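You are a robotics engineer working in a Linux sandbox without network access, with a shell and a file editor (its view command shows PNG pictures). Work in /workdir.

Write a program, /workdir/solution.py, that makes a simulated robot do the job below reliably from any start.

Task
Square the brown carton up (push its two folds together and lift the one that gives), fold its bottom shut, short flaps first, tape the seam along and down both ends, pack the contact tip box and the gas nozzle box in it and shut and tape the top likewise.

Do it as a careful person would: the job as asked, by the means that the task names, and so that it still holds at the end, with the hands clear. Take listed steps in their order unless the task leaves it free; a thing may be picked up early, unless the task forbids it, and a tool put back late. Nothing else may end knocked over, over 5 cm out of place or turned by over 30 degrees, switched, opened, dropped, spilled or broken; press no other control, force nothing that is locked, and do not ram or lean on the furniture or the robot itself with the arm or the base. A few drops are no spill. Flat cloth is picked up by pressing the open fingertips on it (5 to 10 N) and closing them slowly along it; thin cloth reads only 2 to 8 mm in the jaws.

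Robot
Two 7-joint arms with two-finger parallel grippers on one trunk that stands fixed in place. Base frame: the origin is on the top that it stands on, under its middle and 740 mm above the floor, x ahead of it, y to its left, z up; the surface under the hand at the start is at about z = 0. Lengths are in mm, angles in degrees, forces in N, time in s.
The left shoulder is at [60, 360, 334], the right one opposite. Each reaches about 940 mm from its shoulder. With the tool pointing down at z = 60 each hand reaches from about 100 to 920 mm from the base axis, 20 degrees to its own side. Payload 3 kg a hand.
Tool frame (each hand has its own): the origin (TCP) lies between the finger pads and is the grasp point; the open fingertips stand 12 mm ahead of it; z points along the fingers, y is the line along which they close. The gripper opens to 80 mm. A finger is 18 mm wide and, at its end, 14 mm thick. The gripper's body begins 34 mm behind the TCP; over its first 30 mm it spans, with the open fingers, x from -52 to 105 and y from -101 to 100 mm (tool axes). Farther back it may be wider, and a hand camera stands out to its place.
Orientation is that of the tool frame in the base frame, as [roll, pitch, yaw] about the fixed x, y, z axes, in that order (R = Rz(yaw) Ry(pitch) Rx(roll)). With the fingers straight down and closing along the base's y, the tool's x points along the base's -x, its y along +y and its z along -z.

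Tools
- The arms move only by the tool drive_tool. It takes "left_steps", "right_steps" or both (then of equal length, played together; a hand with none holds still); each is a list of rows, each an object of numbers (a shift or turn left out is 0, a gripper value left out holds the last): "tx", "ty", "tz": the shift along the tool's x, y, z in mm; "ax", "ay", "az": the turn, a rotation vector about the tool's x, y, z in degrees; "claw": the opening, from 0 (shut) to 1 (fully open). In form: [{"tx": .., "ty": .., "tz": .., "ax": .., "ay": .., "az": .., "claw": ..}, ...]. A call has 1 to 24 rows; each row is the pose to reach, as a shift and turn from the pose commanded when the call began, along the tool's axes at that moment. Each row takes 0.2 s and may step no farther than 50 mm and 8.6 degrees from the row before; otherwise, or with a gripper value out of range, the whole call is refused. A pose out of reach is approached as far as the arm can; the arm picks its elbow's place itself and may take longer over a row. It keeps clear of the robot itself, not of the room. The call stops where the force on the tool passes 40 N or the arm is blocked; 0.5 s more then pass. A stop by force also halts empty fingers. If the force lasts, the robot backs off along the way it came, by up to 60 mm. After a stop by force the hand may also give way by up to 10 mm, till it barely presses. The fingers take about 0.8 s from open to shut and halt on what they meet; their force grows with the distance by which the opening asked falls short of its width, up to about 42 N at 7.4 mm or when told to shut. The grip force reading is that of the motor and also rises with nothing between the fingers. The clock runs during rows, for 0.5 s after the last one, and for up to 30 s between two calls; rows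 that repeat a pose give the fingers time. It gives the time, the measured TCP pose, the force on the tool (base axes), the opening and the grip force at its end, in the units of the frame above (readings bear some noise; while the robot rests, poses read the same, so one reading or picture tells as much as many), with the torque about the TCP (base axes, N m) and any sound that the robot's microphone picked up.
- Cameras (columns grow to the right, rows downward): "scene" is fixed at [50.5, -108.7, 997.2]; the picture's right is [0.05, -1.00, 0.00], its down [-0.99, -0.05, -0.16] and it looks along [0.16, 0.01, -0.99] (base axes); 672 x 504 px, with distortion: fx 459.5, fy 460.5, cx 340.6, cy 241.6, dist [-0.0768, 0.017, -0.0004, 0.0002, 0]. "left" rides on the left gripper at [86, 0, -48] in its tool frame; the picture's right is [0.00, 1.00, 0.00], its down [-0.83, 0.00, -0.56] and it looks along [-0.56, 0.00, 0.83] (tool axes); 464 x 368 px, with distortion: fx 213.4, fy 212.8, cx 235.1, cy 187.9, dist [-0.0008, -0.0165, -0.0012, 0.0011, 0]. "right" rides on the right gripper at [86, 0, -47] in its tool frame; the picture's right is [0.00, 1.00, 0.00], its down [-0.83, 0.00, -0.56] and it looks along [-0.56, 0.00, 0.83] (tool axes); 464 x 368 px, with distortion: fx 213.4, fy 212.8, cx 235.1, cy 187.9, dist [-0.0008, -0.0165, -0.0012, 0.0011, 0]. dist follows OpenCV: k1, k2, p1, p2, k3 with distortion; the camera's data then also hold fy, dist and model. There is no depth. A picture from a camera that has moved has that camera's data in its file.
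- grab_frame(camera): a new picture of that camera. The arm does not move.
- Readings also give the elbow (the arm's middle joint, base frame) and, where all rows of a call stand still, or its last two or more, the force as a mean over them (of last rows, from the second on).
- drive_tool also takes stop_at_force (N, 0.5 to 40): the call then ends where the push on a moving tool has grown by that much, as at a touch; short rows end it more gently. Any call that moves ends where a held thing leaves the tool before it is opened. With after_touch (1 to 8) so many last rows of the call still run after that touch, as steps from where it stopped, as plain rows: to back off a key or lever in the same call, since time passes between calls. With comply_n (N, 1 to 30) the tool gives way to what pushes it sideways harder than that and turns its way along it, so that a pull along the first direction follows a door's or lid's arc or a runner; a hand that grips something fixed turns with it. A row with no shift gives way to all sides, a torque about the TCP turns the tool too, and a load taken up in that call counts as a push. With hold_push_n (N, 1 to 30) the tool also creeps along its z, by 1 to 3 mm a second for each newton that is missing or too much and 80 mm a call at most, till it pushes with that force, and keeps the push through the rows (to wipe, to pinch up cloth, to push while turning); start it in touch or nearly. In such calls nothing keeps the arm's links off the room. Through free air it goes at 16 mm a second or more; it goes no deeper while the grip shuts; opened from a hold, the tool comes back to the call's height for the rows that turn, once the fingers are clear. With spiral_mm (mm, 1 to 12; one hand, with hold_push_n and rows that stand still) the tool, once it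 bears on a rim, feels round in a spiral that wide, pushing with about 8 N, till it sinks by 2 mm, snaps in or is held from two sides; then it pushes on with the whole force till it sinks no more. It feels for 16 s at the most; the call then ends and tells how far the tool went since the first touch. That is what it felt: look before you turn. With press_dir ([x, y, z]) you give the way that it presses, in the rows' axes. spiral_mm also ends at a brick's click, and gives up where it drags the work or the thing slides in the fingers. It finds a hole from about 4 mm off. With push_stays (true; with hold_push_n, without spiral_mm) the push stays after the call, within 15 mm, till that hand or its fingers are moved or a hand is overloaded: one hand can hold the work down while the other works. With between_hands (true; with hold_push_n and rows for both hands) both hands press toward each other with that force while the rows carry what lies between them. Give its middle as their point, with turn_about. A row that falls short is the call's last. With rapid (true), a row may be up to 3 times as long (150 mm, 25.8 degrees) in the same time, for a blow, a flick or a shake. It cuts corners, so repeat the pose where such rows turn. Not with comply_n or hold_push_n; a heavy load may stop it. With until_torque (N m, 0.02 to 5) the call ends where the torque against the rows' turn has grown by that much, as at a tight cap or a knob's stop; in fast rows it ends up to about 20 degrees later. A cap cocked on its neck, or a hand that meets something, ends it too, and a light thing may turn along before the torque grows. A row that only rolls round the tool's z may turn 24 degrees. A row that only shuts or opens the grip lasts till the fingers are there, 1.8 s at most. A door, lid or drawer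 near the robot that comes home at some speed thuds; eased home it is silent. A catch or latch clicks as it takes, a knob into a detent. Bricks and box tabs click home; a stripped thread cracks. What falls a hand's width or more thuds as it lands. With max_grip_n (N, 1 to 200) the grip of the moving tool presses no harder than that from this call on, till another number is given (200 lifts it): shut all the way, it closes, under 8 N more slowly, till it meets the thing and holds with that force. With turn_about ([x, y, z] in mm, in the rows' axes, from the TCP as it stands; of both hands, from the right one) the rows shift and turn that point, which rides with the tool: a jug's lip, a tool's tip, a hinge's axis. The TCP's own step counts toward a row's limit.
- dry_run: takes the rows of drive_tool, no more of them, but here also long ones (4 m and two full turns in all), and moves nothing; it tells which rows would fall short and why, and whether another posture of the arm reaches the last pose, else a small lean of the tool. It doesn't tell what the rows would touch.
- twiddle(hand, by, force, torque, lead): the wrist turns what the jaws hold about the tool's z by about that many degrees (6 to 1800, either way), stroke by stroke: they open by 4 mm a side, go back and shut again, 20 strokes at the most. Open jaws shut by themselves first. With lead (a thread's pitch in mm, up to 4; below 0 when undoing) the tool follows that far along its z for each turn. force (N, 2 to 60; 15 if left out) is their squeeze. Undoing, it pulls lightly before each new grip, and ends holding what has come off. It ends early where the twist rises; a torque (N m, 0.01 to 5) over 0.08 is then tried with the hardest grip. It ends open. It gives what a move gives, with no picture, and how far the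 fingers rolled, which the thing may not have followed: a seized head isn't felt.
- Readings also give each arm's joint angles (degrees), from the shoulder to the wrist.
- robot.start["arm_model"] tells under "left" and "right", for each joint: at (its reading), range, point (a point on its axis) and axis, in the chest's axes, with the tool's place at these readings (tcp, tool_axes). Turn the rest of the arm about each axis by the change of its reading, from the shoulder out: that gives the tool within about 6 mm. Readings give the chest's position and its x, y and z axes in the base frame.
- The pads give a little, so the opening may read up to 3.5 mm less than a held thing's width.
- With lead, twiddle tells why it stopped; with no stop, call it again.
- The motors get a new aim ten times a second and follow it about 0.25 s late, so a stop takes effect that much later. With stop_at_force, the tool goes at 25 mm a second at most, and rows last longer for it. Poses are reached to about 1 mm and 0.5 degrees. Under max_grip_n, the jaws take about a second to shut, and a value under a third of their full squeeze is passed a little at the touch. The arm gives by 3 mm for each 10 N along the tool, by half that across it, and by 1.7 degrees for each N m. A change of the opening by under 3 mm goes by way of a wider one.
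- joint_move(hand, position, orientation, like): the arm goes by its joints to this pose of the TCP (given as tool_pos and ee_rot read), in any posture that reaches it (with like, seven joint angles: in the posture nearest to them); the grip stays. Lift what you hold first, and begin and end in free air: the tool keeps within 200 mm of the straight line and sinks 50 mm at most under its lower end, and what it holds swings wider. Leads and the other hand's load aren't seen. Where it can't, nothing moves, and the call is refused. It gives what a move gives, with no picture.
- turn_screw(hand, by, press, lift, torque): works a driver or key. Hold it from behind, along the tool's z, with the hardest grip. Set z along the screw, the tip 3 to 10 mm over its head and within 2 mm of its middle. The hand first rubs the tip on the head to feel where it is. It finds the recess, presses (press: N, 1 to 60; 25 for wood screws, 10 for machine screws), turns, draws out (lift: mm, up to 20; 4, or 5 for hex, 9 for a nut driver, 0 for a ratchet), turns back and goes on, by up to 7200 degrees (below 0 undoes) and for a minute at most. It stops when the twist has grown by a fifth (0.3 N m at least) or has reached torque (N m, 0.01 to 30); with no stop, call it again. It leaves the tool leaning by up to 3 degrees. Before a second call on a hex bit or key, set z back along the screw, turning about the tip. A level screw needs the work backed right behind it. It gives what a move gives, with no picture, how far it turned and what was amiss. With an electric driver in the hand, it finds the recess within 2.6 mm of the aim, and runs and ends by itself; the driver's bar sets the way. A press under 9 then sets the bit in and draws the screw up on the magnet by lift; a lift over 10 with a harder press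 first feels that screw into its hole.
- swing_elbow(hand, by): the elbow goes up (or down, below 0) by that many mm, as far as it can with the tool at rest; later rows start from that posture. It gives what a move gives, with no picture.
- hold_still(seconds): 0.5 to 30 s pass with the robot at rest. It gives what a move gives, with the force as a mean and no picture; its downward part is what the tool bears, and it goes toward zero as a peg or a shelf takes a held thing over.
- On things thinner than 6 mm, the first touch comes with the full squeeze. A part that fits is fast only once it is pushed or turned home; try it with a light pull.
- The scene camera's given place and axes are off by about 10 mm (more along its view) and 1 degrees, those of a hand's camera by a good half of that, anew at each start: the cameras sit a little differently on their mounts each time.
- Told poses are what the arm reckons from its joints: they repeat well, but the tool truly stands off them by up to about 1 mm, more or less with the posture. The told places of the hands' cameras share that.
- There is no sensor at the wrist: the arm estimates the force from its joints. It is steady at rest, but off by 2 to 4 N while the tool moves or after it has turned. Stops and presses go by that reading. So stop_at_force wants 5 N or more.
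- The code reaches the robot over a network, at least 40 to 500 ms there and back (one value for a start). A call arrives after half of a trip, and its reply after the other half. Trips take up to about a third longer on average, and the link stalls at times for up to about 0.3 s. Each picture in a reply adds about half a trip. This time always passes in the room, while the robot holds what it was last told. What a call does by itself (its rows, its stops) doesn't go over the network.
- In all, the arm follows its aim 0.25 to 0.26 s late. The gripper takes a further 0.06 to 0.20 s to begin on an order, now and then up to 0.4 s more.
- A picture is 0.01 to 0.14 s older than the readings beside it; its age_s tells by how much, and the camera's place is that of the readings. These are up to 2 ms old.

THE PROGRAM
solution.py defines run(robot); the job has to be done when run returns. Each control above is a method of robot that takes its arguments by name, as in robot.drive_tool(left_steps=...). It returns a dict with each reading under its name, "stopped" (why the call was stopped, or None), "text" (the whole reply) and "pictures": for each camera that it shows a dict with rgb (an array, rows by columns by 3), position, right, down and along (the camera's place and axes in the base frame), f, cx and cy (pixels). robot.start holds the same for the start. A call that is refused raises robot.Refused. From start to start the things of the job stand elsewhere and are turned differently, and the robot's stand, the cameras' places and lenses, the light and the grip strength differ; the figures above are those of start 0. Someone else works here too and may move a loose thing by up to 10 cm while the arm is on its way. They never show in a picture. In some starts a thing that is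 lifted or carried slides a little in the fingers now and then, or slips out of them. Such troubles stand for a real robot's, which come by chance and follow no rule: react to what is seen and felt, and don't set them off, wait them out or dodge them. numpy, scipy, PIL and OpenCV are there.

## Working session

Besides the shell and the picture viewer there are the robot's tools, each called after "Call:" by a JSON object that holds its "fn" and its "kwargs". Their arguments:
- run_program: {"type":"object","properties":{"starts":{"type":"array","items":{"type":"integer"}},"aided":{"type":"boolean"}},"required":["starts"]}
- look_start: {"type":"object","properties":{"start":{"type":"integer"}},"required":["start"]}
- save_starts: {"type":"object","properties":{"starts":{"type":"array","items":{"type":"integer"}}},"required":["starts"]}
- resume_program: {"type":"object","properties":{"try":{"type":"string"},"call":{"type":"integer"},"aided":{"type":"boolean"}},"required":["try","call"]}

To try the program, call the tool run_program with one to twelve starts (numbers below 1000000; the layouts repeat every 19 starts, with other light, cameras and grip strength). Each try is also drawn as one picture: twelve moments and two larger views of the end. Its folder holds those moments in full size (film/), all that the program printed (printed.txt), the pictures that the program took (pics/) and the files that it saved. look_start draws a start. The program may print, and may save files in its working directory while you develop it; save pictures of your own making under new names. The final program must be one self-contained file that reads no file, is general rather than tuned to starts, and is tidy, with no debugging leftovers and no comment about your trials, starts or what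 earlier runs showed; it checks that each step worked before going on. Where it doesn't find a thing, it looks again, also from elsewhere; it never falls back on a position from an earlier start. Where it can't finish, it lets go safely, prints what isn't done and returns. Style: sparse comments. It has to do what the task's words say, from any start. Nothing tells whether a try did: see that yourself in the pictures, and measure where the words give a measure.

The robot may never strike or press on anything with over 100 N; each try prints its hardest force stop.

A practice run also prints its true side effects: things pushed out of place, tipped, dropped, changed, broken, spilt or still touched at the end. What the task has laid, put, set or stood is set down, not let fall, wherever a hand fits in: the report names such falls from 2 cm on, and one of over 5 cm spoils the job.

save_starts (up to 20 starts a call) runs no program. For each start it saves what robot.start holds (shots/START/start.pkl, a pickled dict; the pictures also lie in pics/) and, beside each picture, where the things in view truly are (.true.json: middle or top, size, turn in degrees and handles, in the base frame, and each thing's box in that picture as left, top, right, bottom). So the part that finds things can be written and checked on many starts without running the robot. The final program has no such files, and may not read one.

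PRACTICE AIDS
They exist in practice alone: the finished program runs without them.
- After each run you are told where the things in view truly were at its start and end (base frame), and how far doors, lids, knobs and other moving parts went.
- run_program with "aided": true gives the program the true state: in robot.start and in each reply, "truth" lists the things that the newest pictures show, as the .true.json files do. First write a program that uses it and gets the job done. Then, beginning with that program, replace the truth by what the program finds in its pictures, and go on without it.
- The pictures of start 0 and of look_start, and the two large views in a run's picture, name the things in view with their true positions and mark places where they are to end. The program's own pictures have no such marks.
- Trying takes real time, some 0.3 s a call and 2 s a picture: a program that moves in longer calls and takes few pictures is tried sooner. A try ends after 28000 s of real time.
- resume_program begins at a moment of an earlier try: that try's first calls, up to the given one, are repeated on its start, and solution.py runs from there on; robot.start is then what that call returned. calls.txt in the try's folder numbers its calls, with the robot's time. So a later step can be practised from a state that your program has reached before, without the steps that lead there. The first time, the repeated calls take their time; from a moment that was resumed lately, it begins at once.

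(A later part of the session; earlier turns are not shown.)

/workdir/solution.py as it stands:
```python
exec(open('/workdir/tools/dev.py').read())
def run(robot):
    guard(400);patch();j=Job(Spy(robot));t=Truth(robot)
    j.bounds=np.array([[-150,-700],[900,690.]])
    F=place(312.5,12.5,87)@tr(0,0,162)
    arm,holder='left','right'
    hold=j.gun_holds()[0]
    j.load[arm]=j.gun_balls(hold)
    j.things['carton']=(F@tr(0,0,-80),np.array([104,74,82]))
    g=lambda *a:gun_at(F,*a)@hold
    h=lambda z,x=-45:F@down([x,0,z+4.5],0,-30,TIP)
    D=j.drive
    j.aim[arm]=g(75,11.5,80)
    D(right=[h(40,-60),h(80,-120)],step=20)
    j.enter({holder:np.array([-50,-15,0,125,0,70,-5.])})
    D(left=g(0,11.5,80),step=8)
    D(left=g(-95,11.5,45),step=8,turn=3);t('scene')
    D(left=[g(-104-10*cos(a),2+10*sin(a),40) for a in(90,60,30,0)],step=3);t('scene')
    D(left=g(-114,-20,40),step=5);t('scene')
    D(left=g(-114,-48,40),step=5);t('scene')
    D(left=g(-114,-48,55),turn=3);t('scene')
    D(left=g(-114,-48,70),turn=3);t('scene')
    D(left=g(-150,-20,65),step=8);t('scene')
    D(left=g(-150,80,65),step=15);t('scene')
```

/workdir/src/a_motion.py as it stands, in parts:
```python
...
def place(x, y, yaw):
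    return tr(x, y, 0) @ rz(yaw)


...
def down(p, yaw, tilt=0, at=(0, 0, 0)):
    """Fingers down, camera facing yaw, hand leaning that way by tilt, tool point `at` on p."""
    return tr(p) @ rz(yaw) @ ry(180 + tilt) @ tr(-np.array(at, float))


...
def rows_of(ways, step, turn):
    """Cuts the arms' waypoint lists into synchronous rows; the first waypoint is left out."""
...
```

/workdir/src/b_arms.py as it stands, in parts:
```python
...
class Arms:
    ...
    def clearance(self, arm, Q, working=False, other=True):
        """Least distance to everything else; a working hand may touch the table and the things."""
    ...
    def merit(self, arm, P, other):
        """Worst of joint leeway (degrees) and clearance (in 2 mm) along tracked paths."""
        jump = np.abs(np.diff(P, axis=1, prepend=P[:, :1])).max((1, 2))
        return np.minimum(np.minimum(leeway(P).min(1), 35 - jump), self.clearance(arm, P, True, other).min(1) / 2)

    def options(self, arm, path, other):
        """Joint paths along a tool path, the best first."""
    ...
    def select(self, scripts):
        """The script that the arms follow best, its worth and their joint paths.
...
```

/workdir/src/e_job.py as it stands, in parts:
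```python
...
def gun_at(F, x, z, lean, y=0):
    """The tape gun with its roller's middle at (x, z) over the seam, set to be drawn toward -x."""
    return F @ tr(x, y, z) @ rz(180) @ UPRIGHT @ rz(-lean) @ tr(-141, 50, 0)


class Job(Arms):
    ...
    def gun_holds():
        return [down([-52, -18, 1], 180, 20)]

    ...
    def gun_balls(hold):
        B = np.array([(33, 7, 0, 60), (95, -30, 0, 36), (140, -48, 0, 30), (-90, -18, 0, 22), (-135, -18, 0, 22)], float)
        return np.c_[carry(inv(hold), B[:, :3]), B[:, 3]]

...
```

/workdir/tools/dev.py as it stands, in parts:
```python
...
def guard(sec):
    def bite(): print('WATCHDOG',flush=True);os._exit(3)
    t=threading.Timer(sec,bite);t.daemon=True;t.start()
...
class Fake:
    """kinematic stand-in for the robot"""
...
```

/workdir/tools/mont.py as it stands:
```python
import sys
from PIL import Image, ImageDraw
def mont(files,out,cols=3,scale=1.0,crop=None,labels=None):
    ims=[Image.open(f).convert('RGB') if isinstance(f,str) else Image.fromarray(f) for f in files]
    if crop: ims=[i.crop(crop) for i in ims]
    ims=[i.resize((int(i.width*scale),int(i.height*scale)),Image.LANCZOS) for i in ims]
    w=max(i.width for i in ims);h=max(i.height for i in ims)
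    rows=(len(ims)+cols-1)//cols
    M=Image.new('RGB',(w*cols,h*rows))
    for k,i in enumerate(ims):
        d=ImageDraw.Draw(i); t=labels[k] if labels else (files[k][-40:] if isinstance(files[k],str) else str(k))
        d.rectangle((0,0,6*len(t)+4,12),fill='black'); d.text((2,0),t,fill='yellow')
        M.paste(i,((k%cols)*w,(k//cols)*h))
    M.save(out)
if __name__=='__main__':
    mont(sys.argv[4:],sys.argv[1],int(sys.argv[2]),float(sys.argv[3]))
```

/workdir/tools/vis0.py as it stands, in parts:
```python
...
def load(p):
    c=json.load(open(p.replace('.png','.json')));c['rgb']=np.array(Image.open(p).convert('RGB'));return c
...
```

View /workdir/runs/035_start7/film.png

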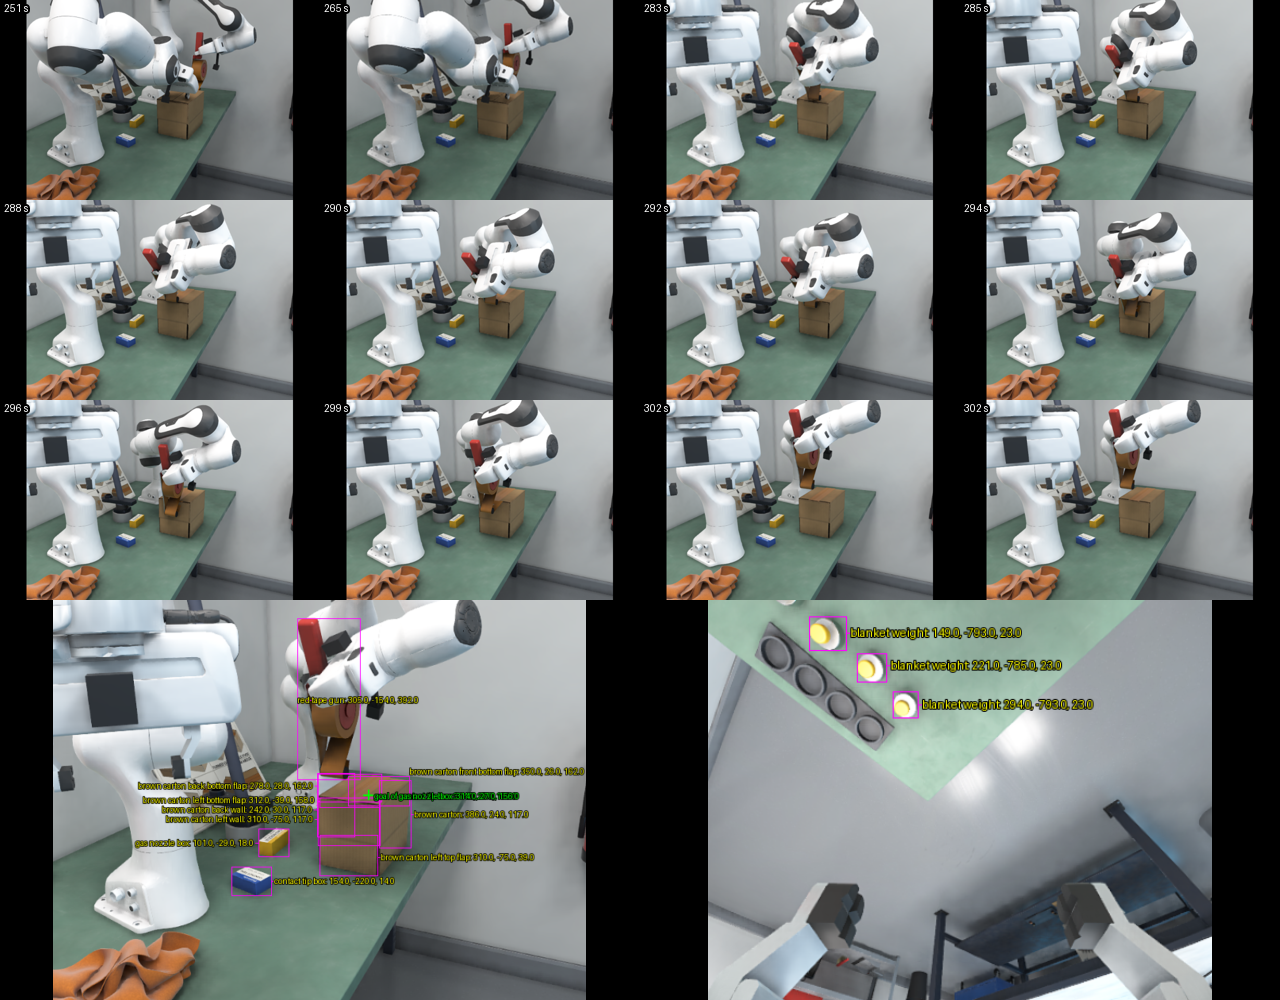

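```bash
cd /workdir; cat runs/017_start7/solution.py; cat tools/vis0.py tools/last.py; python3 - <<'E'
import json
for n in (0,7):
    import glob
    for f in sorted(glob.glob(f'shots/{n}/**/*scene*.true.json',recursive=True)):
        d=json.load(open(f))
        print(f)
        for t in (d if isinstance(d,list) else d.get('things',d)): print('  ',json.dumps(t)[:330])
    break
E
```

```text
import sys; sys.path.insert(0,'/workdir/tools')
from plan import *
def run(robot):
    b=Bot(robot)
    C=tr(302,-64,0)@rz(81)
    L=lambda x,z,t=0:C@tip([x,0,z],180,-t)
    R=lambda x,z,t=3:C@tip([x,0,z+18*np.sin(np.radians(t))],0,-t)
    b.go(left=[L(255,20,-8)],right=[R(-112,15)],v=30)
    b.go(left=[L(255,7,-8)],right=[R(-112,1.5)],v=4)
    b.go(right=R(-100,1),v=3)
    b.go(left=L(238,7,-8),v=5)
    l=[];r=[];S=120
    for th,e,t,z in((2,23,3,1),(6,22,3,1),(12,18,3,1),(20,12,3,1),(30,8,5,1),(45,6,10,1),(60,4,17,1),(72,3,24,1),(84,2,33,6),(96,2,38,11)):
        a=np.radians(th);s=np.sin(a);d=S*min(1,1-np.cos(a))
        l+=[L(d+98.5+140*np.cos(a)+2*s-e/2,2+139*s,-8)];r+=[R(d-100-3*s+e/2,z,t)]
    b.go(left=l,right=r,v=6,w=2);b.pic('left')
    A=lambda th,dz=0:L(S+98.5+140*np.cos(np.radians(th)),dz+2+139*np.sin(np.radians(th)),-8)
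    b.go(left=A(102,-2),right=R(S-118,14,38),v=4);b.pic('left')
    b.go(right=[R(S-135,30,35),R(S-140,190,0)],v=20);b.pic('left')
    b.go(right=R(S-260,190,0),v=20)
    for th in(115,130,150,165):
        b.go(left=A(th),v=8);b.pic('left')
    b.pic('scene')
    for th in(150,130,110,90):
        b.go(left=A(th,10+(150-th)/3),v=8);b.pic('left')
    b.wait(10)
    b.pic('scene')
import numpy as np, json, cv2
from PIL import Image
def load(p):
    c=json.load(open(p.replace('.png','.json')));c['rgb']=np.array(Image.open(p).convert('RGB'));return c
def project(c,P):
    P=np.asarray(P,float);d=P-np.array(c['position'])
    z=d@np.array(c['along']);x=d@np.array(c['right'])/z;y=d@np.array(c['down'])/z
    k1,k2,p1,p2,k3=c['dist'];r2=np.minimum(x*x+y*y,2.5);g=1+k1*r2+k2*r2*r2+k3*r2**3
    u=c['f']*(x*g+2*p1*x*y+p2*(r2+2*x*x))+c['cx'];v=c['fy']*(y*g+p1*(r2+2*y*y)+2*p2*x*y)+c['cy']
    return np.where(z>1,u,-1e4),np.where(z>1,v,-1e4)
def rect(c,T,xr,yr,s=4,grid=10):
    """plane T (4x4), columns x, rows -y"""
    xs=np.arange(xr[0],xr[1],1/s);ys=np.arange(yr[1],yr[0],-1/s);X,Y=np.meshgrid(xs,ys)
    P=T[:3,3]+X[...,None]*T[:3,0]+Y[...,None]*T[:3,1]
    u,v=project(c,P);im=cv2.remap(c['rgb'],u.astype('f4'),v.astype('f4'),cv2.INTER_CUBIC)
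    if grid:
        o=im.copy()
        for x in range(int(np.ceil(xr[0]/grid))*grid,xr[1],grid):
            k=int((x-xr[0])*s);cv2.line(o,(k,0),(k,len(ys)),(255,255,255),1)
            if x%(2*grid)==0:cv2.putText(im,str(x),(k+1,len(ys)-4),0,.4,(255,255,0))
        for y in range(int(np.ceil(yr[0]/grid))*grid,yr[1],grid):
            k=int((yr[1]-y)*s);cv2.line(o,(0,k),(len(xs),k),(255,255,255),1)
            if y%(2*grid)==0:cv2.putText(im,str(y),(2,k-1),0,.4,(255,255,0))
        im=cv2.addWeighted(im,.8,o,.2,0)
    return im
def plane(p,yaw):
    T=np.eye(4);a=np.radians(yaw);T[:2,:2]=[[np.cos(a),-np.sin(a)],[np.sin(a),np.cos(a)]];T[:3,3]=p;return T
#!/usr/bin/env python3
"""montage of a run's own pictures: last.py [run] [cols] [scale] [slice] [cam]"""
import sys,glob,os
sys.path.insert(0,'/workdir/tools')
from mont import mont
from PIL import Image
import numpy as np
a=sys.argv[1:]+['']*5
run=sorted(glob.glob('/workdir/runs/%s*'%('' if a[0] in('','-') else a[0])))[-1]
f=[x for x in sorted(glob.glob(run+'/pics/*.png'),key=lambda p:int(os.path.basename(p).split('_')[0])) if not os.path.basename(x).startswith('000') and a[4] in os.path.basename(x)]
if a[3]: f=eval('[f[i] for i in %s]'%a[3]) if a[3][0]=='[' else eval('f[%s]'%a[3])
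ims=[Image.open(x).convert('RGB') for x in f];h=min(i.height for i in ims)
ims=[np.array(i.resize((i.width*h//i.height,h),Image.LANCZOS)) for i in ims]
mont(ims,'/workdir/v/a.png',int(a[1] or 3),float(a[2] or 1),labels=[os.path.basename(x)[:-4] for x in f]);print(run,len(f))
shots/0/pics/000_scene.true.json
   {"name": "contact tip box", "centre": [228.0, 131.0, 14.0], "size": [70.0, 45.0, 28.0], "yaw": -118.0, "tilt": 0, "foot_top_z": [0.0, 28.0], "box": [207, 212, 248, 247]}
   {"name": "brown carton inside", "top": [127.0, -211.0, 74.0], "size": [188.0, 128.0], "yaw": -65.0}
   {"name": "gas nozzle box", "centre": [312.0, 36.0, 18.0], "size": [90.0, 35.0, 35.0], "yaw": 96.0, "tilt": 0, "foot_top_z": [0.0, 35.0], "box": [252, 182, 296, 204]}
   {"name": "leaflet", "centre": [545.0, -143.0, 128.0], "size": [420.0, 188.0, 257.0], "yaw": -84.0, "tilt": 0, "foot_top_z": [0.0, 257.0], "box": [247, 4, 483, 143]}
   {"name": "brown carton right top flap", "centre": [305.0, -315.0, 4.0], "handles": [[330.0, -303.0, 4.0]], "moves": "turns", "axis": [0.43, -0.9, 0.03], "pivot": [273.0, -330.0, 4.0], "now": -0.0, "shut_open": [90.0, 0.0]}
   {"name": "red tape gun", "centre": [150.0, -508.0, 29.0], "size": [307.0, 125.0, 58.0], "yaw": -9.0, "tilt": 0, "foot_top_z": [0.0, 58.0], "handles": [[55.0, -511.0, 29.0]], "box": [495, 211, 568, 289]}
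   {"name": "brown carton back top flap", "centre": [296.0, -286.0, 11.0], "handles": [[321.0, -274.0, 11.0]], "moves": "turns", "axis": [-0.43, 0.9, 0.0], "pivot": [264.0, -301.0, 11.0], "now": 0.0, "shut_open": [90.0, 0.0], "box": [374, 177, 468, 239]}
   {"name": "brown carton right wall", "centre": [235.0, -348.0, 4.0], "moves": "turns", "axis": [-0.9, -0.43, 0.0], "pivot": [205.0, -285.0, 4.0], "now": 2.0, "shut_open": [90.0, 0.0]}
   {"name": "brown carton back wall", "centre": [222.0, -321.0, 11.0], "moves": "turns", "axis": [-0.9, -0.43, 0.0], "pivot": [265.0, -411.0, 9.0], "now": 178.0, "shut_open": [90.0, 0.0], "box": [386, 205, 487, 280]}
   {"name": "brown carton back bottom flap", "centre": [149.0, -356.0, 11.0], "handles": [[138.0, -396.0, 11.0]], "moves": "turns", "axis": [0.43, -0.9, 0.0], "pivot": [181.0, -340.0, 11.0], "now": 0.0, "shut_open": [90.0, 0.0], "box": [404, 244, 499, 310]}
   {"name": "brown carton front top flap", "centre": [236.0, -160.0, 2.0], "handles": [[261.0, -148.0, 2.0]], "moves": "turns", "axis": [0.43, -0.9, 0.0], "pivot": [204.0, -175.0, 2.0], "now": 0.0, "shut_open": [90.0, 0.0], "box": [315, 211, 387, 241]}
```

```bash
cd /workdir; cat > exp/s2.py <<'E'
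exec(open('/workdir/tools/dev.py').read())
guard(560)
f=Fake(7);j=Job(f)
hold=j.gun_holds()[0]
WEDGE=(tr(509,-235,128)@ry(36.2),np.array([5,305,160]))
def script(F,arm,yaw1,tilt1,x1,p2):
    holder=OTHER[arm]
    g=lambda *a:gun_at(F,*a)@hold
    def h(x,y,z,tilt,roll=0):
        return F@tr(x,y,z+4.5)@rx(-roll)@down([0,0,0],yaw1,-tilt*cos(yaw1),TIP)
    x2,y2,t2,r2=p2
    far=lambda x,y,z,t,r:h(x,y,z,t,r)@tr(0,0,0)
    return [{arm:g(170,-30,95),holder:h(x1,0,100,tilt1)},{holder:h(x1,0,-3,tilt1)},{arm:[g(110,-48,95),g(110,0,95),g(75,12,80)]},
      {holder:[h(x1,0,30,tilt1),h(x1,150,30,tilt1/2,r2/2),h(x2,150,40,t2,r2)]},{arm:[g(-30,12,70),g(-95,12,45)]},{holder:[h(x2,y2,40,t2,r2),h(x2,y2,10,t2,r2)]},
      {arm:[g(-114,0,40),g(-114,-48,40),g(-120,-45,62),g(-150,60,65)]}]
arm=sys.argv[1]
j.load[arm]=j.gun_balls(hold)
j.room={} if arm=='left' else {'leaf':WEDGE}
j.bounds=np.array([[-150,-700],[900 if arm=='left' else 750,690.]])
spots=[(300,80,75),(300,80,90),(300,80,105),(300,40,100),(300,130,90)] if arm=='left' else [(285,-80,75),(285,80,90),(285,0,80),(285,-40,70),(300,130,90)]
for x,y,yaw in spots:
  for yaw1,tilt1,x1 in((0,30,-45),(0,5,-60),(180,5,-45)):
    o=[]
    for p2 in((60,20,0,0),(40,90,0,15),(20,90,10,30)):
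        v=[]
        for z in(162,94):
            F=place(x,y,yaw)@tr(0,0,z)
            v.append(j.select([script(F,arm,yaw1,tilt1,x1,p2)])[1])
        o.append('%3.0f/%3.0f'%tuple(v))
    print(arm,(x,y,yaw),(yaw1,tilt1,x1),*o,flush=True)
E
(OMP_NUM_THREADS=1 timeout 570 python3 exp/s2.py left > /tmp/l.txt &  OMP_NUM_THREADS=1 timeout 570 python3 exp/s2.py right > /tmp/r.txt; wait); cat /tmp/l.txt /tmp/r.txt
```

```text
left (300, 80, 75) (0, 30, -45) -16/-12  13/ 14  12/ 16
left (300, 80, 75) (0, 5, -60) -16/ -6  15/ 16  16/ 16
left (300, 80, 75) (180, 5, -45) -16/-15  14/ 15  14/ 15
left (300, 80, 90) (0, 30, -45) -20/-10  15/ 15  15/ 12
left (300, 80, 90) (0, 5, -60) -20/-10  16/ 16  16/ 13
left (300, 80, 90) (180, 5, -45) -20/-12  15/ 14  14/ 13
left (300, 80, 105) (0, 30, -45)   1/ 10  11/ 13  10/  6
left (300, 80, 105) (0, 5, -60)   1/ 10  15/ 15  14/  6
left (300, 80, 105) (180, 5, -45)   1/  9  14/ 14  14/  4
left (300, 40, 100) (0, 30, -45) -10/-10   6/  8   4/  3
left (300, 40, 100) (0, 5, -60) -10/-10  10/  9   8/  3
left (300, 40, 100) (180, 5, -45) -10/-10  11/ 10  10/  1
left (300, 130, 90) (0, 30, -45) -12/  4  15/ 15  15/ 16
left (300, 130, 90) (0, 5, -60) -12/  4  15/ 15  15/ 16
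left (300, 130, 90) (180, 5, -45) -13/  3   9/  9  14/ 14
right (285, -80, 75) (0, 30, -45)  -9/ -5  -9/ -5  -8/ -5
right (285, -80, 75) (0, 5, -60) -29/-28 -29/-28 -29/-30
right (285, -80, 75) (180, 5, -45) -20/-11 -23/-14 -27/-23
right (285, 80, 90) (0, 30, -45) -33/-37 -33/-37 -32/-37
right (285, 80, 90) (0, 5, -60) -25/-23 -25/-23 -24/-22
right (285, 80, 90) (180, 5, -45) -25/-26 -25/-25 -24/-23
right (285, 0, 80) (0, 30, -45) -16/ -4 -16/ -4 -15/ -4
right (285, 0, 80) (0, 5, -60) -26/-26 -26/-26 -26/-26
right (285, 0, 80) (180, 5, -45) -27/-19 -27/-22 -26/-28
right (285, -40, 70) (0, 30, -45) -11/ -5 -11/ -6 -11/ -6
right (285, -40, 70) (0, 5, -60) -30/-27 -30/-31 -30/-32
right (285, -40, 70) (180, 5, -45) -25/-12 -26/-12 -26/-18
right (300, 130, 90) (0, 30, -45) -99/-99 -99/-99 -99/-99
right (300, 130, 90) (0, 5, -60) -99/-99 -99/-99 -99/-99
right (300, 130, 90) (180, 5, -45) -99/-99 -99/-99 -99/-99
```

```bash
cd /workdir; cat > tools/layouts.py <<'E'
import json,glob
def layout(n):
    o={}
    for f in sorted(glob.glob(f'/workdir/shots/{n}/pics/*.true.json')):
        d=json.load(open(f))
        for t in (d if isinstance(d,list) else d.get('things',d)): o.setdefault(t['name'],t)
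    return o
if __name__=='__main__':
    for n in range(19):
        o=layout(n)
        print(n,*[f"{k.replace('brown carton','c').replace(' box','').replace('red tape ','')}({(t.get('centre')or t['top'])[0]:.0f},{(t.get('centre')or t['top'])[1]:.0f},{t.get('yaw',0):.0f})" for k,t in o.items() if 'flap' not in k and 'wall' not in k and k!='brown carton'])
E
python3 tools/layouts.py; ls runs/03[0-3]*/pics | head -40; cat tools/mont.py
```

```text
0 contact tip(228,131,-118) c inside(127,-211,-65) gas nozzle(312,36,96) leaflet(545,-143,-84) gun(150,-508,-9)
1 contact tip(249,-139,136) c inside(287,109,87) gas nozzle(96,-111,31)
2 contact tip(312,47,60) c inside(130,-124,-92) gas nozzle(349,-90,-96) leaflet(572,-322,-98) drive roller(695,300,-90) gun(134,-580,-11)
3 contact tip(307,-217,133) c inside(236,153,64) gas nozzle(134,-209,-84) gun(245,492,174)
4 contact tip(37,-188,-147) c inside(156,154,62) gas nozzle(270,-17,-16) gun(110,537,165)
5 contact tip(371,-207,156) c inside(355,235,111) gas nozzle(309,28,-4) gun(285,554,176)
6 contact tip(120,59,112) c inside(172,-194,-116) gas nozzle(283,-13,-110) leaflet(556,-264,-79) gun(144,-545,13)
7 contact tip(154,-220,167) c inside(196,168,21) gas nozzle(101,-29,-88) gun(246,475,180)
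8 contact tip(357,13,70) c inside(59,-186,-84) gas nozzle(130,36,38) leaflet(555,-158,-104) gun(139,-520,3)
9 contact tip(382,-134,-35) c inside(305,150,90) gas nozzle(102,-154,-19)
10 contact tip(321,-71,16) c inside(305,150,90) gas nozzle(297,-202,-71)
11 contact tip(373,-3,147) c inside(351,164,74) gas nozzle(274,-155,-123) gun(258,488,-178)
12 contact tip(378,-155,23) c inside(194,160,10) gas nozzle(146,-80,-98) gun(246,475,180)
13 contact tip(359,-116,-52) c inside(308,282,155) gas nozzle(276,11,128) gun(322,507,170)
14 contact tip(320,-85,-31) c inside(305,150,90) gas nozzle(245,-174,23)
15 contact tip(378,-6,-32) c inside(274,190,117) gas nozzle(153,-47,148) gun(235,488,178)
16 contact tip(147,63,-116) c inside(124,-170,-85) gas nozzle(271,117,-178) leaflet(555,-249,-86) gun(125,-587,-10)
17 contact tip(297,-134,-72) c inside(365,84,163) gas nozzle(420,-169,137) gun(308,404,161)
18 contact tip(171,-107,162) c inside(282,134,94) gas nozzle(314,-93,44) gun(317,462,166)
runs/030_start7/pics:
176_left.json
176_left.png
177_scene.json
177_scene.png
187_scene.json
187_scene.png
190_scene.json
190_scene.png
191_right.json
191_right.png
193_scene.json
193_scene.png
194_right.json
194_right.png
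197_scene.json
197_scene.png
198_right.json
198_right.png

runs/031_start7/pics:
177_left.json
177_left.png
178_left.json
178_left.png
180_left.json
180_left.png
182_left.json
182_left.png
184_left.json
184_left.png
186_left.json
186_left.png
189_left.json
189_left.png

runs/032_start7/pics:
162_scene.json
162_scene.png
163_scene.json
import sys
from PIL import Image, ImageDraw
def mont(files,out,cols=3,scale=1.0,crop=None,labels=None):
    ims=[Image.open(f).convert('RGB') if isinstance(f,str) else Image.fromarray(f) for f in files]
    if crop: ims=[i.crop(crop) for i in ims]
    ims=[i.resize((int(i.width*scale),int(i.height*scale)),Image.LANCZOS) for i in ims]
    w=max(i.width for i in ims);h=max(i.height for i in ims)
    rows=(len(ims)+cols-1)//cols
    M=Image.new('RGB',(w*cols,h*rows))
    for k,i in enumerate(ims):
        d=ImageDraw.Draw(i); t=labels[k] if labels else (files[k][-40:] if isinstance(files[k],str) else str(k))
        d.rectangle((0,0,6*len(t)+4,12),fill='black'); d.text((2,0),t,fill='yellow')
        M.paste(i,((k%cols)*w,(k//cols)*h))
    M.save(out)
if __name__=='__main__':
    mont(sys.argv[4:],sys.argv[1],int(sys.argv[2]),float(sys.argv[3]))
```

```bash
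cd /workdir; python3 - <<'E'
import sys;sys.path.insert(0,'tools')
from mont import mont
import pickle,numpy as np
ims=[pickle.load(open(f'shots/{n}/start.pkl','rb'))['pictures']['scene']['rgb'] for n in range(19)]
mont(ims,'v/a.png',5,.56)
import glob
f=sorted(glob.glob('runs/03[0-5]*/pics/*_left.png'));print(len(f),f)
mont(f[:12],'v/b.png',4,.9,labels=[x[5:8]+x[-13:-4] for x in f])
E
```

```text
15 ['runs/030_start7/pics/176_left.png', 'runs/031_start7/pics/177_left.png', 'runs/031_start7/pics/178_left.png', 'runs/031_start7/pics/180_left.png', 'runs/031_start7/pics/182_left.png', 'runs/031_start7/pics/184_left.png', 'runs/031_start7/pics/186_left.png', 'runs/031_start7/pics/189_left.png', 'runs/033_start7/pics/170_left.png', 'runs/033_start7/pics/173_left.png', 'runs/033_start7/pics/181_left.png', 'runs/033_start7/pics/193_left.png', 'runs/034_start7/pics/194_left.png', 'runs/034_start7/pics/204_left.png', 'runs/035_start7/pics/206_left.png']
```

View /workdir/v/a.png

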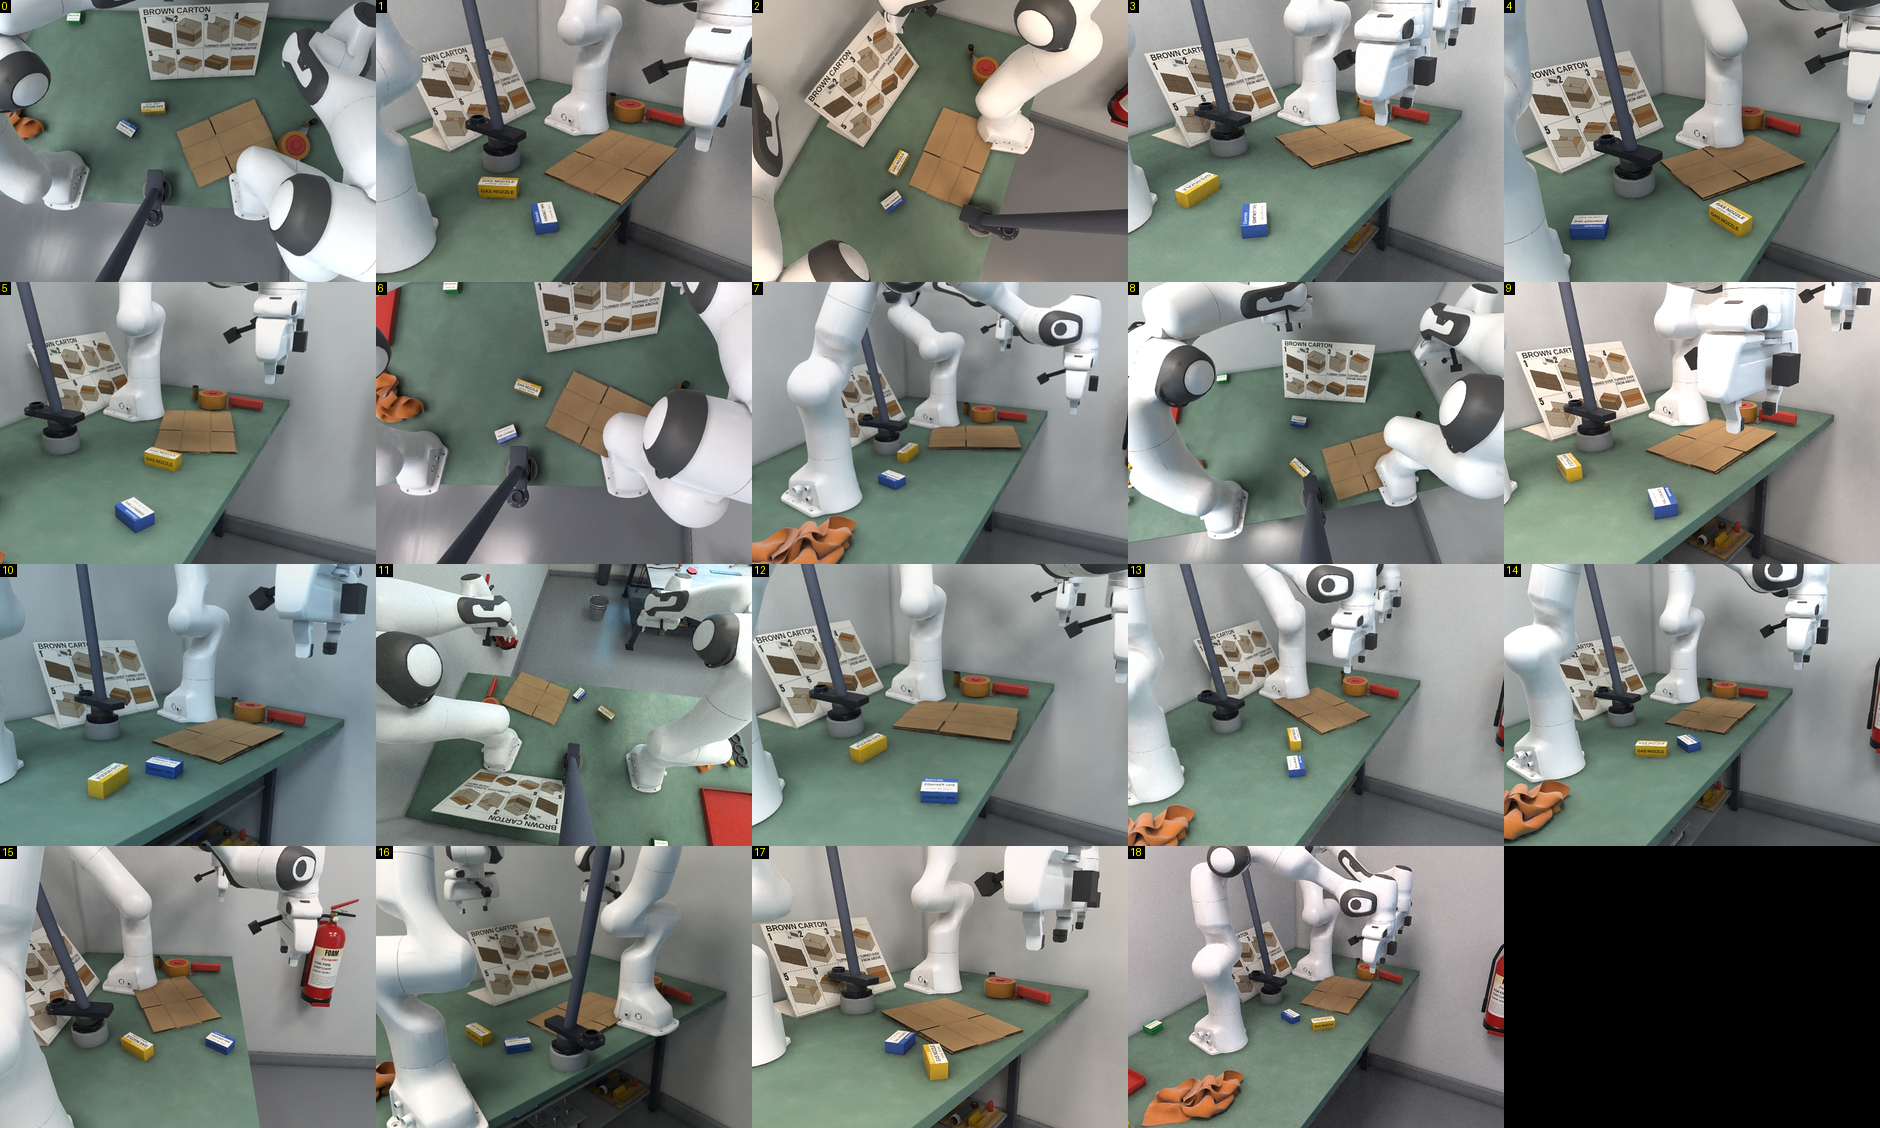

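View /workdir/v/b.png

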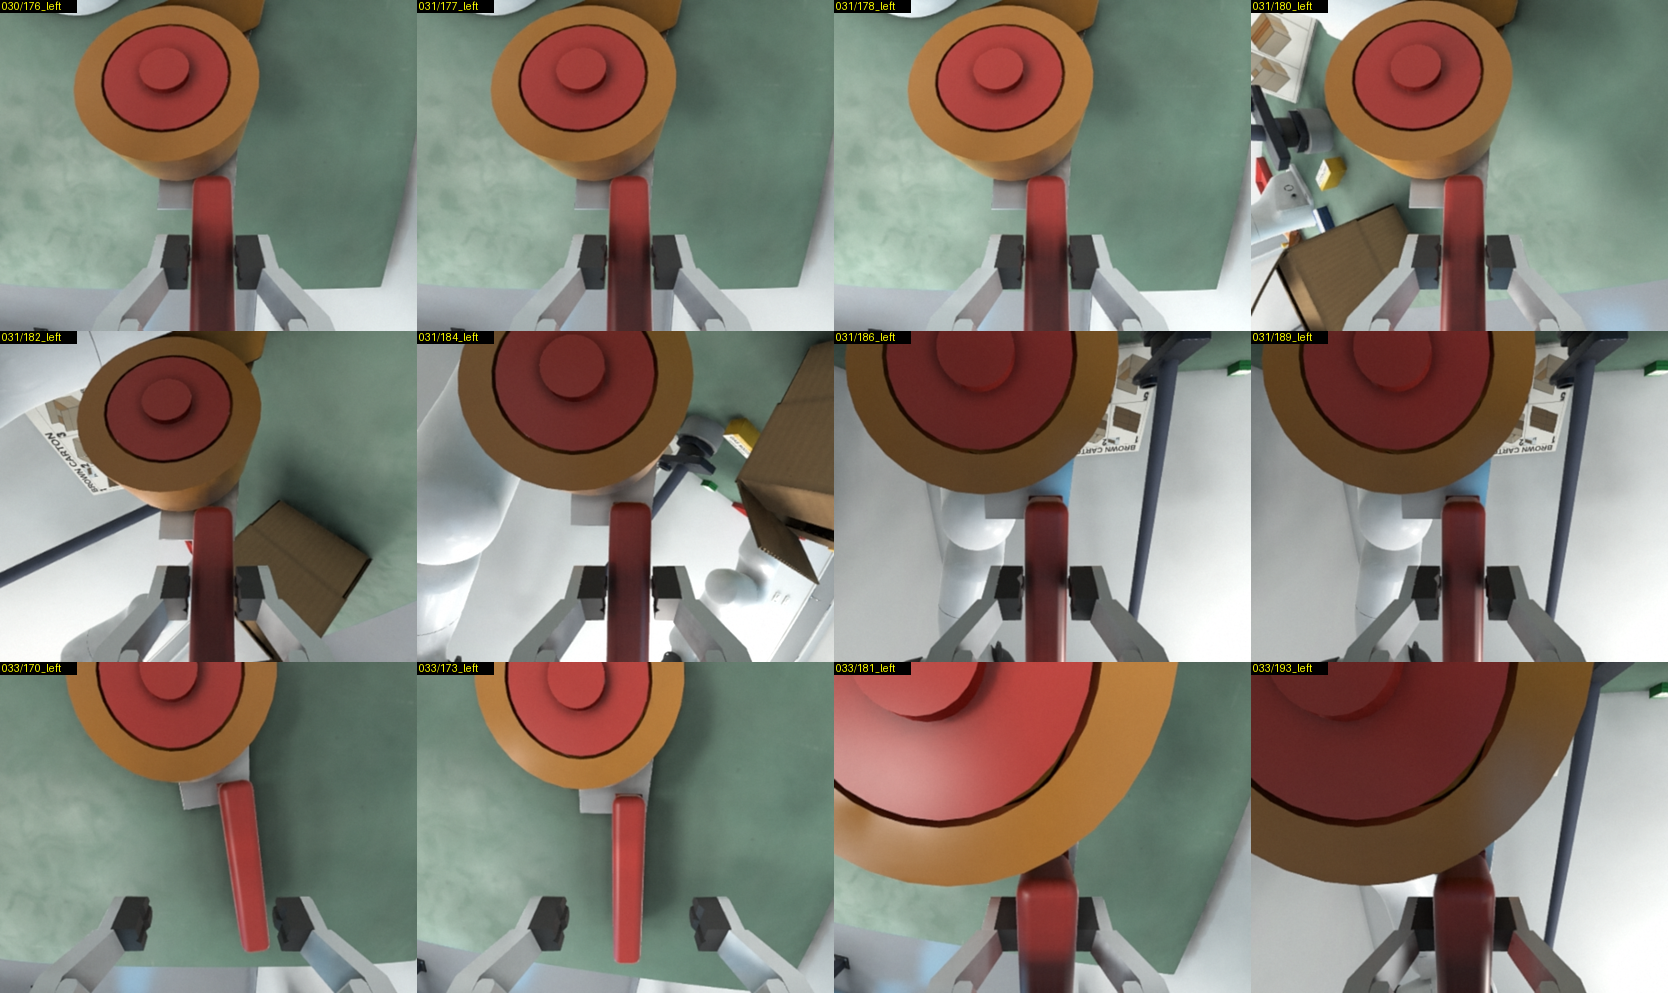

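```bash
cd /workdir; cat > exp/s3.py <<'E'
exec(open('/workdir/tools/dev.py').read())
sys.path.insert(0,'/workdir/tools');from layouts import layout
guard(560)
f=Fake(7);j=Job(f)
for n in (0,2,6,8,16,4,15,17,5):
    t=layout(n)['red tape gun'];G=tr(t['centre'])@rz(t['yaw']);arm='left' if G[1,3]>0 else 'right'
    j.bounds=np.array([[-300,-740],[750,720.]])
    print(n,t['centre'],t['yaw'])
    for name,p in(('handle',[-52,-18,1]),('hend',[-120,-18,1]),('head',[135,-45,10]),('hub',[33,7,40])):
        o=[]
        for yaw in ((180,0) if name[:2]=='ha' or name=='hend' else (0,60,120,180,240,300)):
            best=[]
            for tilt in(-60,-45,-30,-15,0,20,35,50):
                T=G@down(p,yaw,tilt);w=[T@tr(0,0,-50),T,tr(0,0,50)@T]
                val,P=j.options(arm,rows_of({arm:w[:1]+w},30,9)[arm],False)
                m=np.minimum(j.merit(arm,P,False),j.clearance(arm,P,True,False).min(1)/2).max() if len(P) else -99
                if m>-3:best.append(f'{tilt}:{m:.0f}')
            if best:o.append(f'[{yaw} '+' '.join(best)+']')
        print('   ',name,*o)
E
timeout 570 python3 exp/s3.py
```

```text
0 [150.0, -508.0, 29.0] -9.0
    handle [180 -60:11 -45:5 -30:2 -15:4] [0 20:6 35:-3 50:7]
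    hend [180 50:-3] [0 -60:-1]
    head [0 -60:2 -45:5 -30:13 -15:19 0:8 20:18 35:25 50:25] [60 -30:2 -15:9 0:8 20:9 35:11 50:15] [120 -15:14 0:8 20:15 35:6 50:6] [180 -60:25 -45:26 -30:22 -15:16 0:8 20:15 35:11 50:12] [240 -60:18 -45:14 -30:10 -15:9 0:8 20:11] [300 -60:5 -45:5 -30:9 -15:17 0:8 20:12]
    hub [0 -15:-2 0:6 20:-1 35:8 50:14] [60 -45:4 -15:5 0:5 20:8 35:3] [120 -30:4 0:6] [180 -60:18 -45:12 -30:5 0:6 20:1] [240 -60:2 -30:5 -15:8 0:6 20:3 35:-1 50:4] [300 0:6 20:1 35:11]
2 [134.0, -580.0, 29.0] -11.0
    handle [180 -60:16 -45:12 -30:5 -15:5 0:8 20:14 35:11 50:2] [0 -60:5 -45:1 -30:13 -15:14 0:8 20:1 35:6 50:13]
    hend [180 -60:10 -45:4 -30:3 -15:13 0:8 20:11 35:2 50:7] [0 -60:8 -45:6 -30:6 -15:13 0:8 20:10 35:0 50:7]
    head [0 -60:-1 -45:-2 -30:-3] [60 0:1 20:11 35:15 50:18] [120 20:4 35:11 50:3] [180 35:-2 50:-1] [240 -60:16 -45:16 -30:15 -15:12 0:6] [300 -60:4 -45:5 -30:13 -15:15 0:3]
    hub [0 -45:3 -30:10 -15:9 0:7 20:6 35:14 50:19] [60 -30:1 -15:2 0:7 20:11 35:8 50:3] [120 -15:5 0:7] [180 -60:20 -45:17 -30:12 -15:4 0:7 20:11 35:10 50:-1] [240 -60:0 -45:5 -30:10 -15:11 0:7 20:3] [300 -15:-1 0:4 20:9]
6 [144.0, -545.0, 29.0] 13.0
    handle [180 -60:9 -45:3 -30:7 -15:14 0:7 20:10 35:2 50:5] [0 -60:9 -45:5 -30:5 -15:12 0:7 20:12 35:5 50:6]
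    hend [180 -60:4 -45:7 -30:15 -15:14 0:10 20:4 35:4 50:11] [0 -60:14 -45:9 -30:4 -15:7 0:10 20:15 35:12 50:4]
    head [0 -60:6 -45:15 -30:11 -15:16 0:8 20:16 35:21 50:29] [60 -15:12 0:9 20:14 35:12 50:7] [120 -30:13 -15:13 0:9 20:12 35:-2] [180 -60:30 -45:26 -30:19 -15:13 0:9 20:14 35:13 50:13] [240 -60:10 -45:9 -30:14 -15:14 0:9 20:13] [300 -30:4 -15:16 0:9 20:20 35:5]
    hub [0 -60:-2 -45:4 -30:9 -15:4 0:7 35:4 50:11] [60 -30:6 0:7 20:5 35:4 50:-2] [120 -45:5 -30:10 -15:-1 0:7] [180 -60:15 -45:9 -30:2 -15:3 0:7 20:10 35:8 50:1] [240 -45:0 -30:5 -15:5 0:7 20:0 35:0] [300 -15:-1 0:7 20:3 35:13 50:-1]
8 [139.0, -520.0, 29.0] 3.0
    handle [180 -60:8 -45:2 -30:6 -15:7 20:4 35:5 50:1] [0 -60:6 -45:-2 -30:5 -15:4 20:8 35:2 50:4]
    hend [180 -60:2 -45:5 -30:5 -15:5 20:8 35:-0 50:7] [0 -60:9 -45:6 -30:2 -15:11 20:5 35:4 50:1]
    head [0 -60:3 -45:15 -30:13 -15:18 0:9 20:16 35:22 50:29] [60 -30:2 -15:10 0:9 20:11 35:7 50:9] [120 -30:6 -15:13 0:9 20:11 35:2] [180 -60:30 -45:26 -30:19 -15:13 0:9 20:14 35:14 50:10] [240 -60:13 -45:8 -30:9 -15:12 0:9 20:10] [300 -30:5 -15:15 0:9 20:18]
    hub [0 -30:-2 -15:1 0:5 35:5 50:12] [60 -45:-2 -30:0 -15:3 0:5 20:3 35:-1 50:-2] [120 -45:3 -30:5 0:5] [180 -60:15 -45:9 -30:3 -15:2 0:5 20:3] [240 -45:-2 -30:-0 -15:5 0:5 35:4] [300 0:4 20:1 35:10]
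16 [125.0, -587.0, 29.0] -10.0
    handle [180 -60:13 -45:12 -30:4 -15:4 0:10 20:14 35:8 50:4] [0 -60:8 -45:2 -30:11 -15:16 0:10 20:1 35:7 50:13]
    hend [180 -60:11 -45:5 -30:2 -15:13 0:11 20:9 35:3 50:10] [0 -60:3 -45:8 -30:4 -15:12 0:11 20:9 35:1 50:6]
    head [60 0:-2 20:8 35:16 50:17] [120 20:2 35:10 50:2] [240 -60:16 -45:15 -30:14 -15:10 0:4] [300 -60:-0 -45:3 -30:13 -15:15 0:0]
    hub [0 -45:7 -30:12 -15:11 0:7 20:6 35:12 50:18] [60 -15:2 0:7 20:12 35:10 50:4] [120 -15:6 0:7] [180 -60:18 -45:17 -30:12 -15:4 0:7 20:11 35:12 50:3] [240 -60:-1 -45:7 -30:12 -15:12 0:7 20:5] [300 0:2 20:6]
4 [110.0, 537.0, 29.0] 165.0
    handle [180 -60:4 -45:-3 -30:7 -15:3 0:4 20:7 35:4 50:9] [0 -60:14 -45:7 -30:1 -15:10 0:4 20:12 35:7 50:-1]
    hend [180 -60:0 -45:7 -30:5 -15:11 0:11 20:4 35:11 50:18] [0 -60:23 -45:15 -30:9 -15:5 0:11 20:12 35:9 50:5]
    head [0 -60:4 -45:8 -30:6 -15:4 0:2 20:-3] [60 -15:1 0:2 20:15 35:10 50:0] [120 0:-1 20:3] [180 -15:-2 0:2 20:3 35:7 50:8] [240 -60:3 -30:7 -15:10 0:2] [300 -15:2 0:2]
    hub [0 -60:1 -30:2 -15:2 0:3 20:4 50:5] [60 -30:2 0:3] [120 0:3] [180 -60:7 -45:3 -15:5 0:2 20:2 35:2] [240 0:3 35:5] [300 0:3 20:-1]
15 [235.0, 488.0, 29.0] 178.0
    handle [180 -45:4 -30:6 -15:14 0:12 20:13 35:21 50:28] [0 -60:29 -45:25 -30:17 -15:9 0:12 20:10 35:7 50:5]
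    hend [180 -60:3 -45:9 -30:9 -15:22 0:13 20:23 35:31 50:31] [0 -60:29 -45:31 -30:26 -15:18 0:13 20:16 35:9 50:8]
    head [0 -60:9 -45:3 -30:3 -15:9 20:3 35:3] [60 -30:2 -15:3 0:0] [120 -30:2 -15:3 0:0] [180 -60:3 -45:2 -30:3 -15:3 20:9 35:-2 50:5] [240 20:-1] [300 -15:1 0:0]
    hub [0 -60:17 -45:11 -30:3 0:5] [60 -45:7 -30:4 0:5] [120 -45:3 -15:5 0:4 20:5 35:4] [180 0:5 20:-2 35:6 50:13] [240 0:5 20:0 35:10 50:-0] [300 -60:-1 -30:5 -15:5 0:5 20:3 35:-1]
17 [308.0, 404.0, 29.0] 161.0
    handle [180 -60:4 -45:7 -30:6 -15:18 0:10 20:20 35:27 50:31] [0 -60:29 -45:31 -30:23 -15:16 0:10 20:15 35:8 50:8]
    hend [180 -60:6 -45:10 -30:16 -15:19 0:20 20:30 35:31 50:31] [0 -60:17 -45:32 -30:31 -15:25 0:18 20:24 35:14 50:10]
    head [0 -60:14 -45:7 -30:1 -15:8 0:1 20:3 35:-2 50:-3] [60 -60:8 -45:11 -30:5 -15:2 0:1] [120 -30:2 -15:7 0:1 20:3] [180 -45:-3 -30:-1 -15:5 0:1 20:5 35:3 50:10] [240 20:0 35:11 50:17] [300 -30:-2 -15:5 0:1 20:3 35:4]
    hub [0 -60:26 -45:17 -30:9 -15:1 0:8 20:3 50:-2] [60 -60:24 -45:15 -30:8 -15:1 0:8 20:2] [120 -60:7 -45:5 -15:6 0:8 20:5 35:-2 50:4] [180 -60:-2 -15:4 0:7 20:3 35:13 50:20] [240 -15:3 0:7 20:5 35:15 50:24] [300 -60:10 -45:2 -30:2 -15:6 0:8 20:4 35:-0 50:6]
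5 [285.0, 554.0, 29.0] 176.0
    handle [180 -60:9 -45:12 -30:17 -15:19 0:16 20:24 35:26 50:26] [0 -60:20 -45:19 -30:16 -15:19 0:16 20:20 35:18 50:9]
    hend [180 -60:14 -45:18 -30:24 -15:19 0:26 20:28 35:28 50:28] [0 -60:20 -45:20 -30:20 -15:14 0:25 20:21 35:22 50:16]
    head [0 -60:6 -45:6 -30:6 -15:5 0:4 20:3 35:2 50:1] [60 -15:-2 0:9 20:7] [120 0:5 20:13 35:12 50:14] [180 -60:1 -45:2 -30:1 -15:3 0:4 20:5 35:6 50:6] [240 -15:8 0:9] [300 -60:13 -45:13 -30:12 -15:14 0:9]
    hub [0 -60:23 -45:18 -30:15 -15:8 0:6 20:14 35:12 50:6] [60 -30:1 -15:7 0:6 20:7] [120 -15:5 0:6 20:9 35:6 50:4] [180 -60:4 -45:7 -30:9 -15:15 0:6 20:10 35:18 50:24] [240 0:6 20:15] [300 -60:6 -45:3 -30:8 -15:9 0:6 20:8]
```

```bash
cd /workdir; ls runs/00*/ -d; python3 - <<'E'
import sys;sys.path.insert(0,'tools')
from mont import mont
import glob,json
f=[x for x in sorted(glob.glob('runs/00*/pics/*_left.png')+glob.glob('runs/00*/pics/*_right.png')) if '/000_' not in x]
print(len(f))
mont(f[:30],'v/a.png',6,.6,labels=[x[5:8]+x[-13:-4] for x in f])
E
```

```text
runs/002_start17/
runs/003_start17/
runs/004_start17/
runs/005_start17/
runs/006_start17/
runs/007_start9/
runs/008_start9/
runs/009_start9/
33
```

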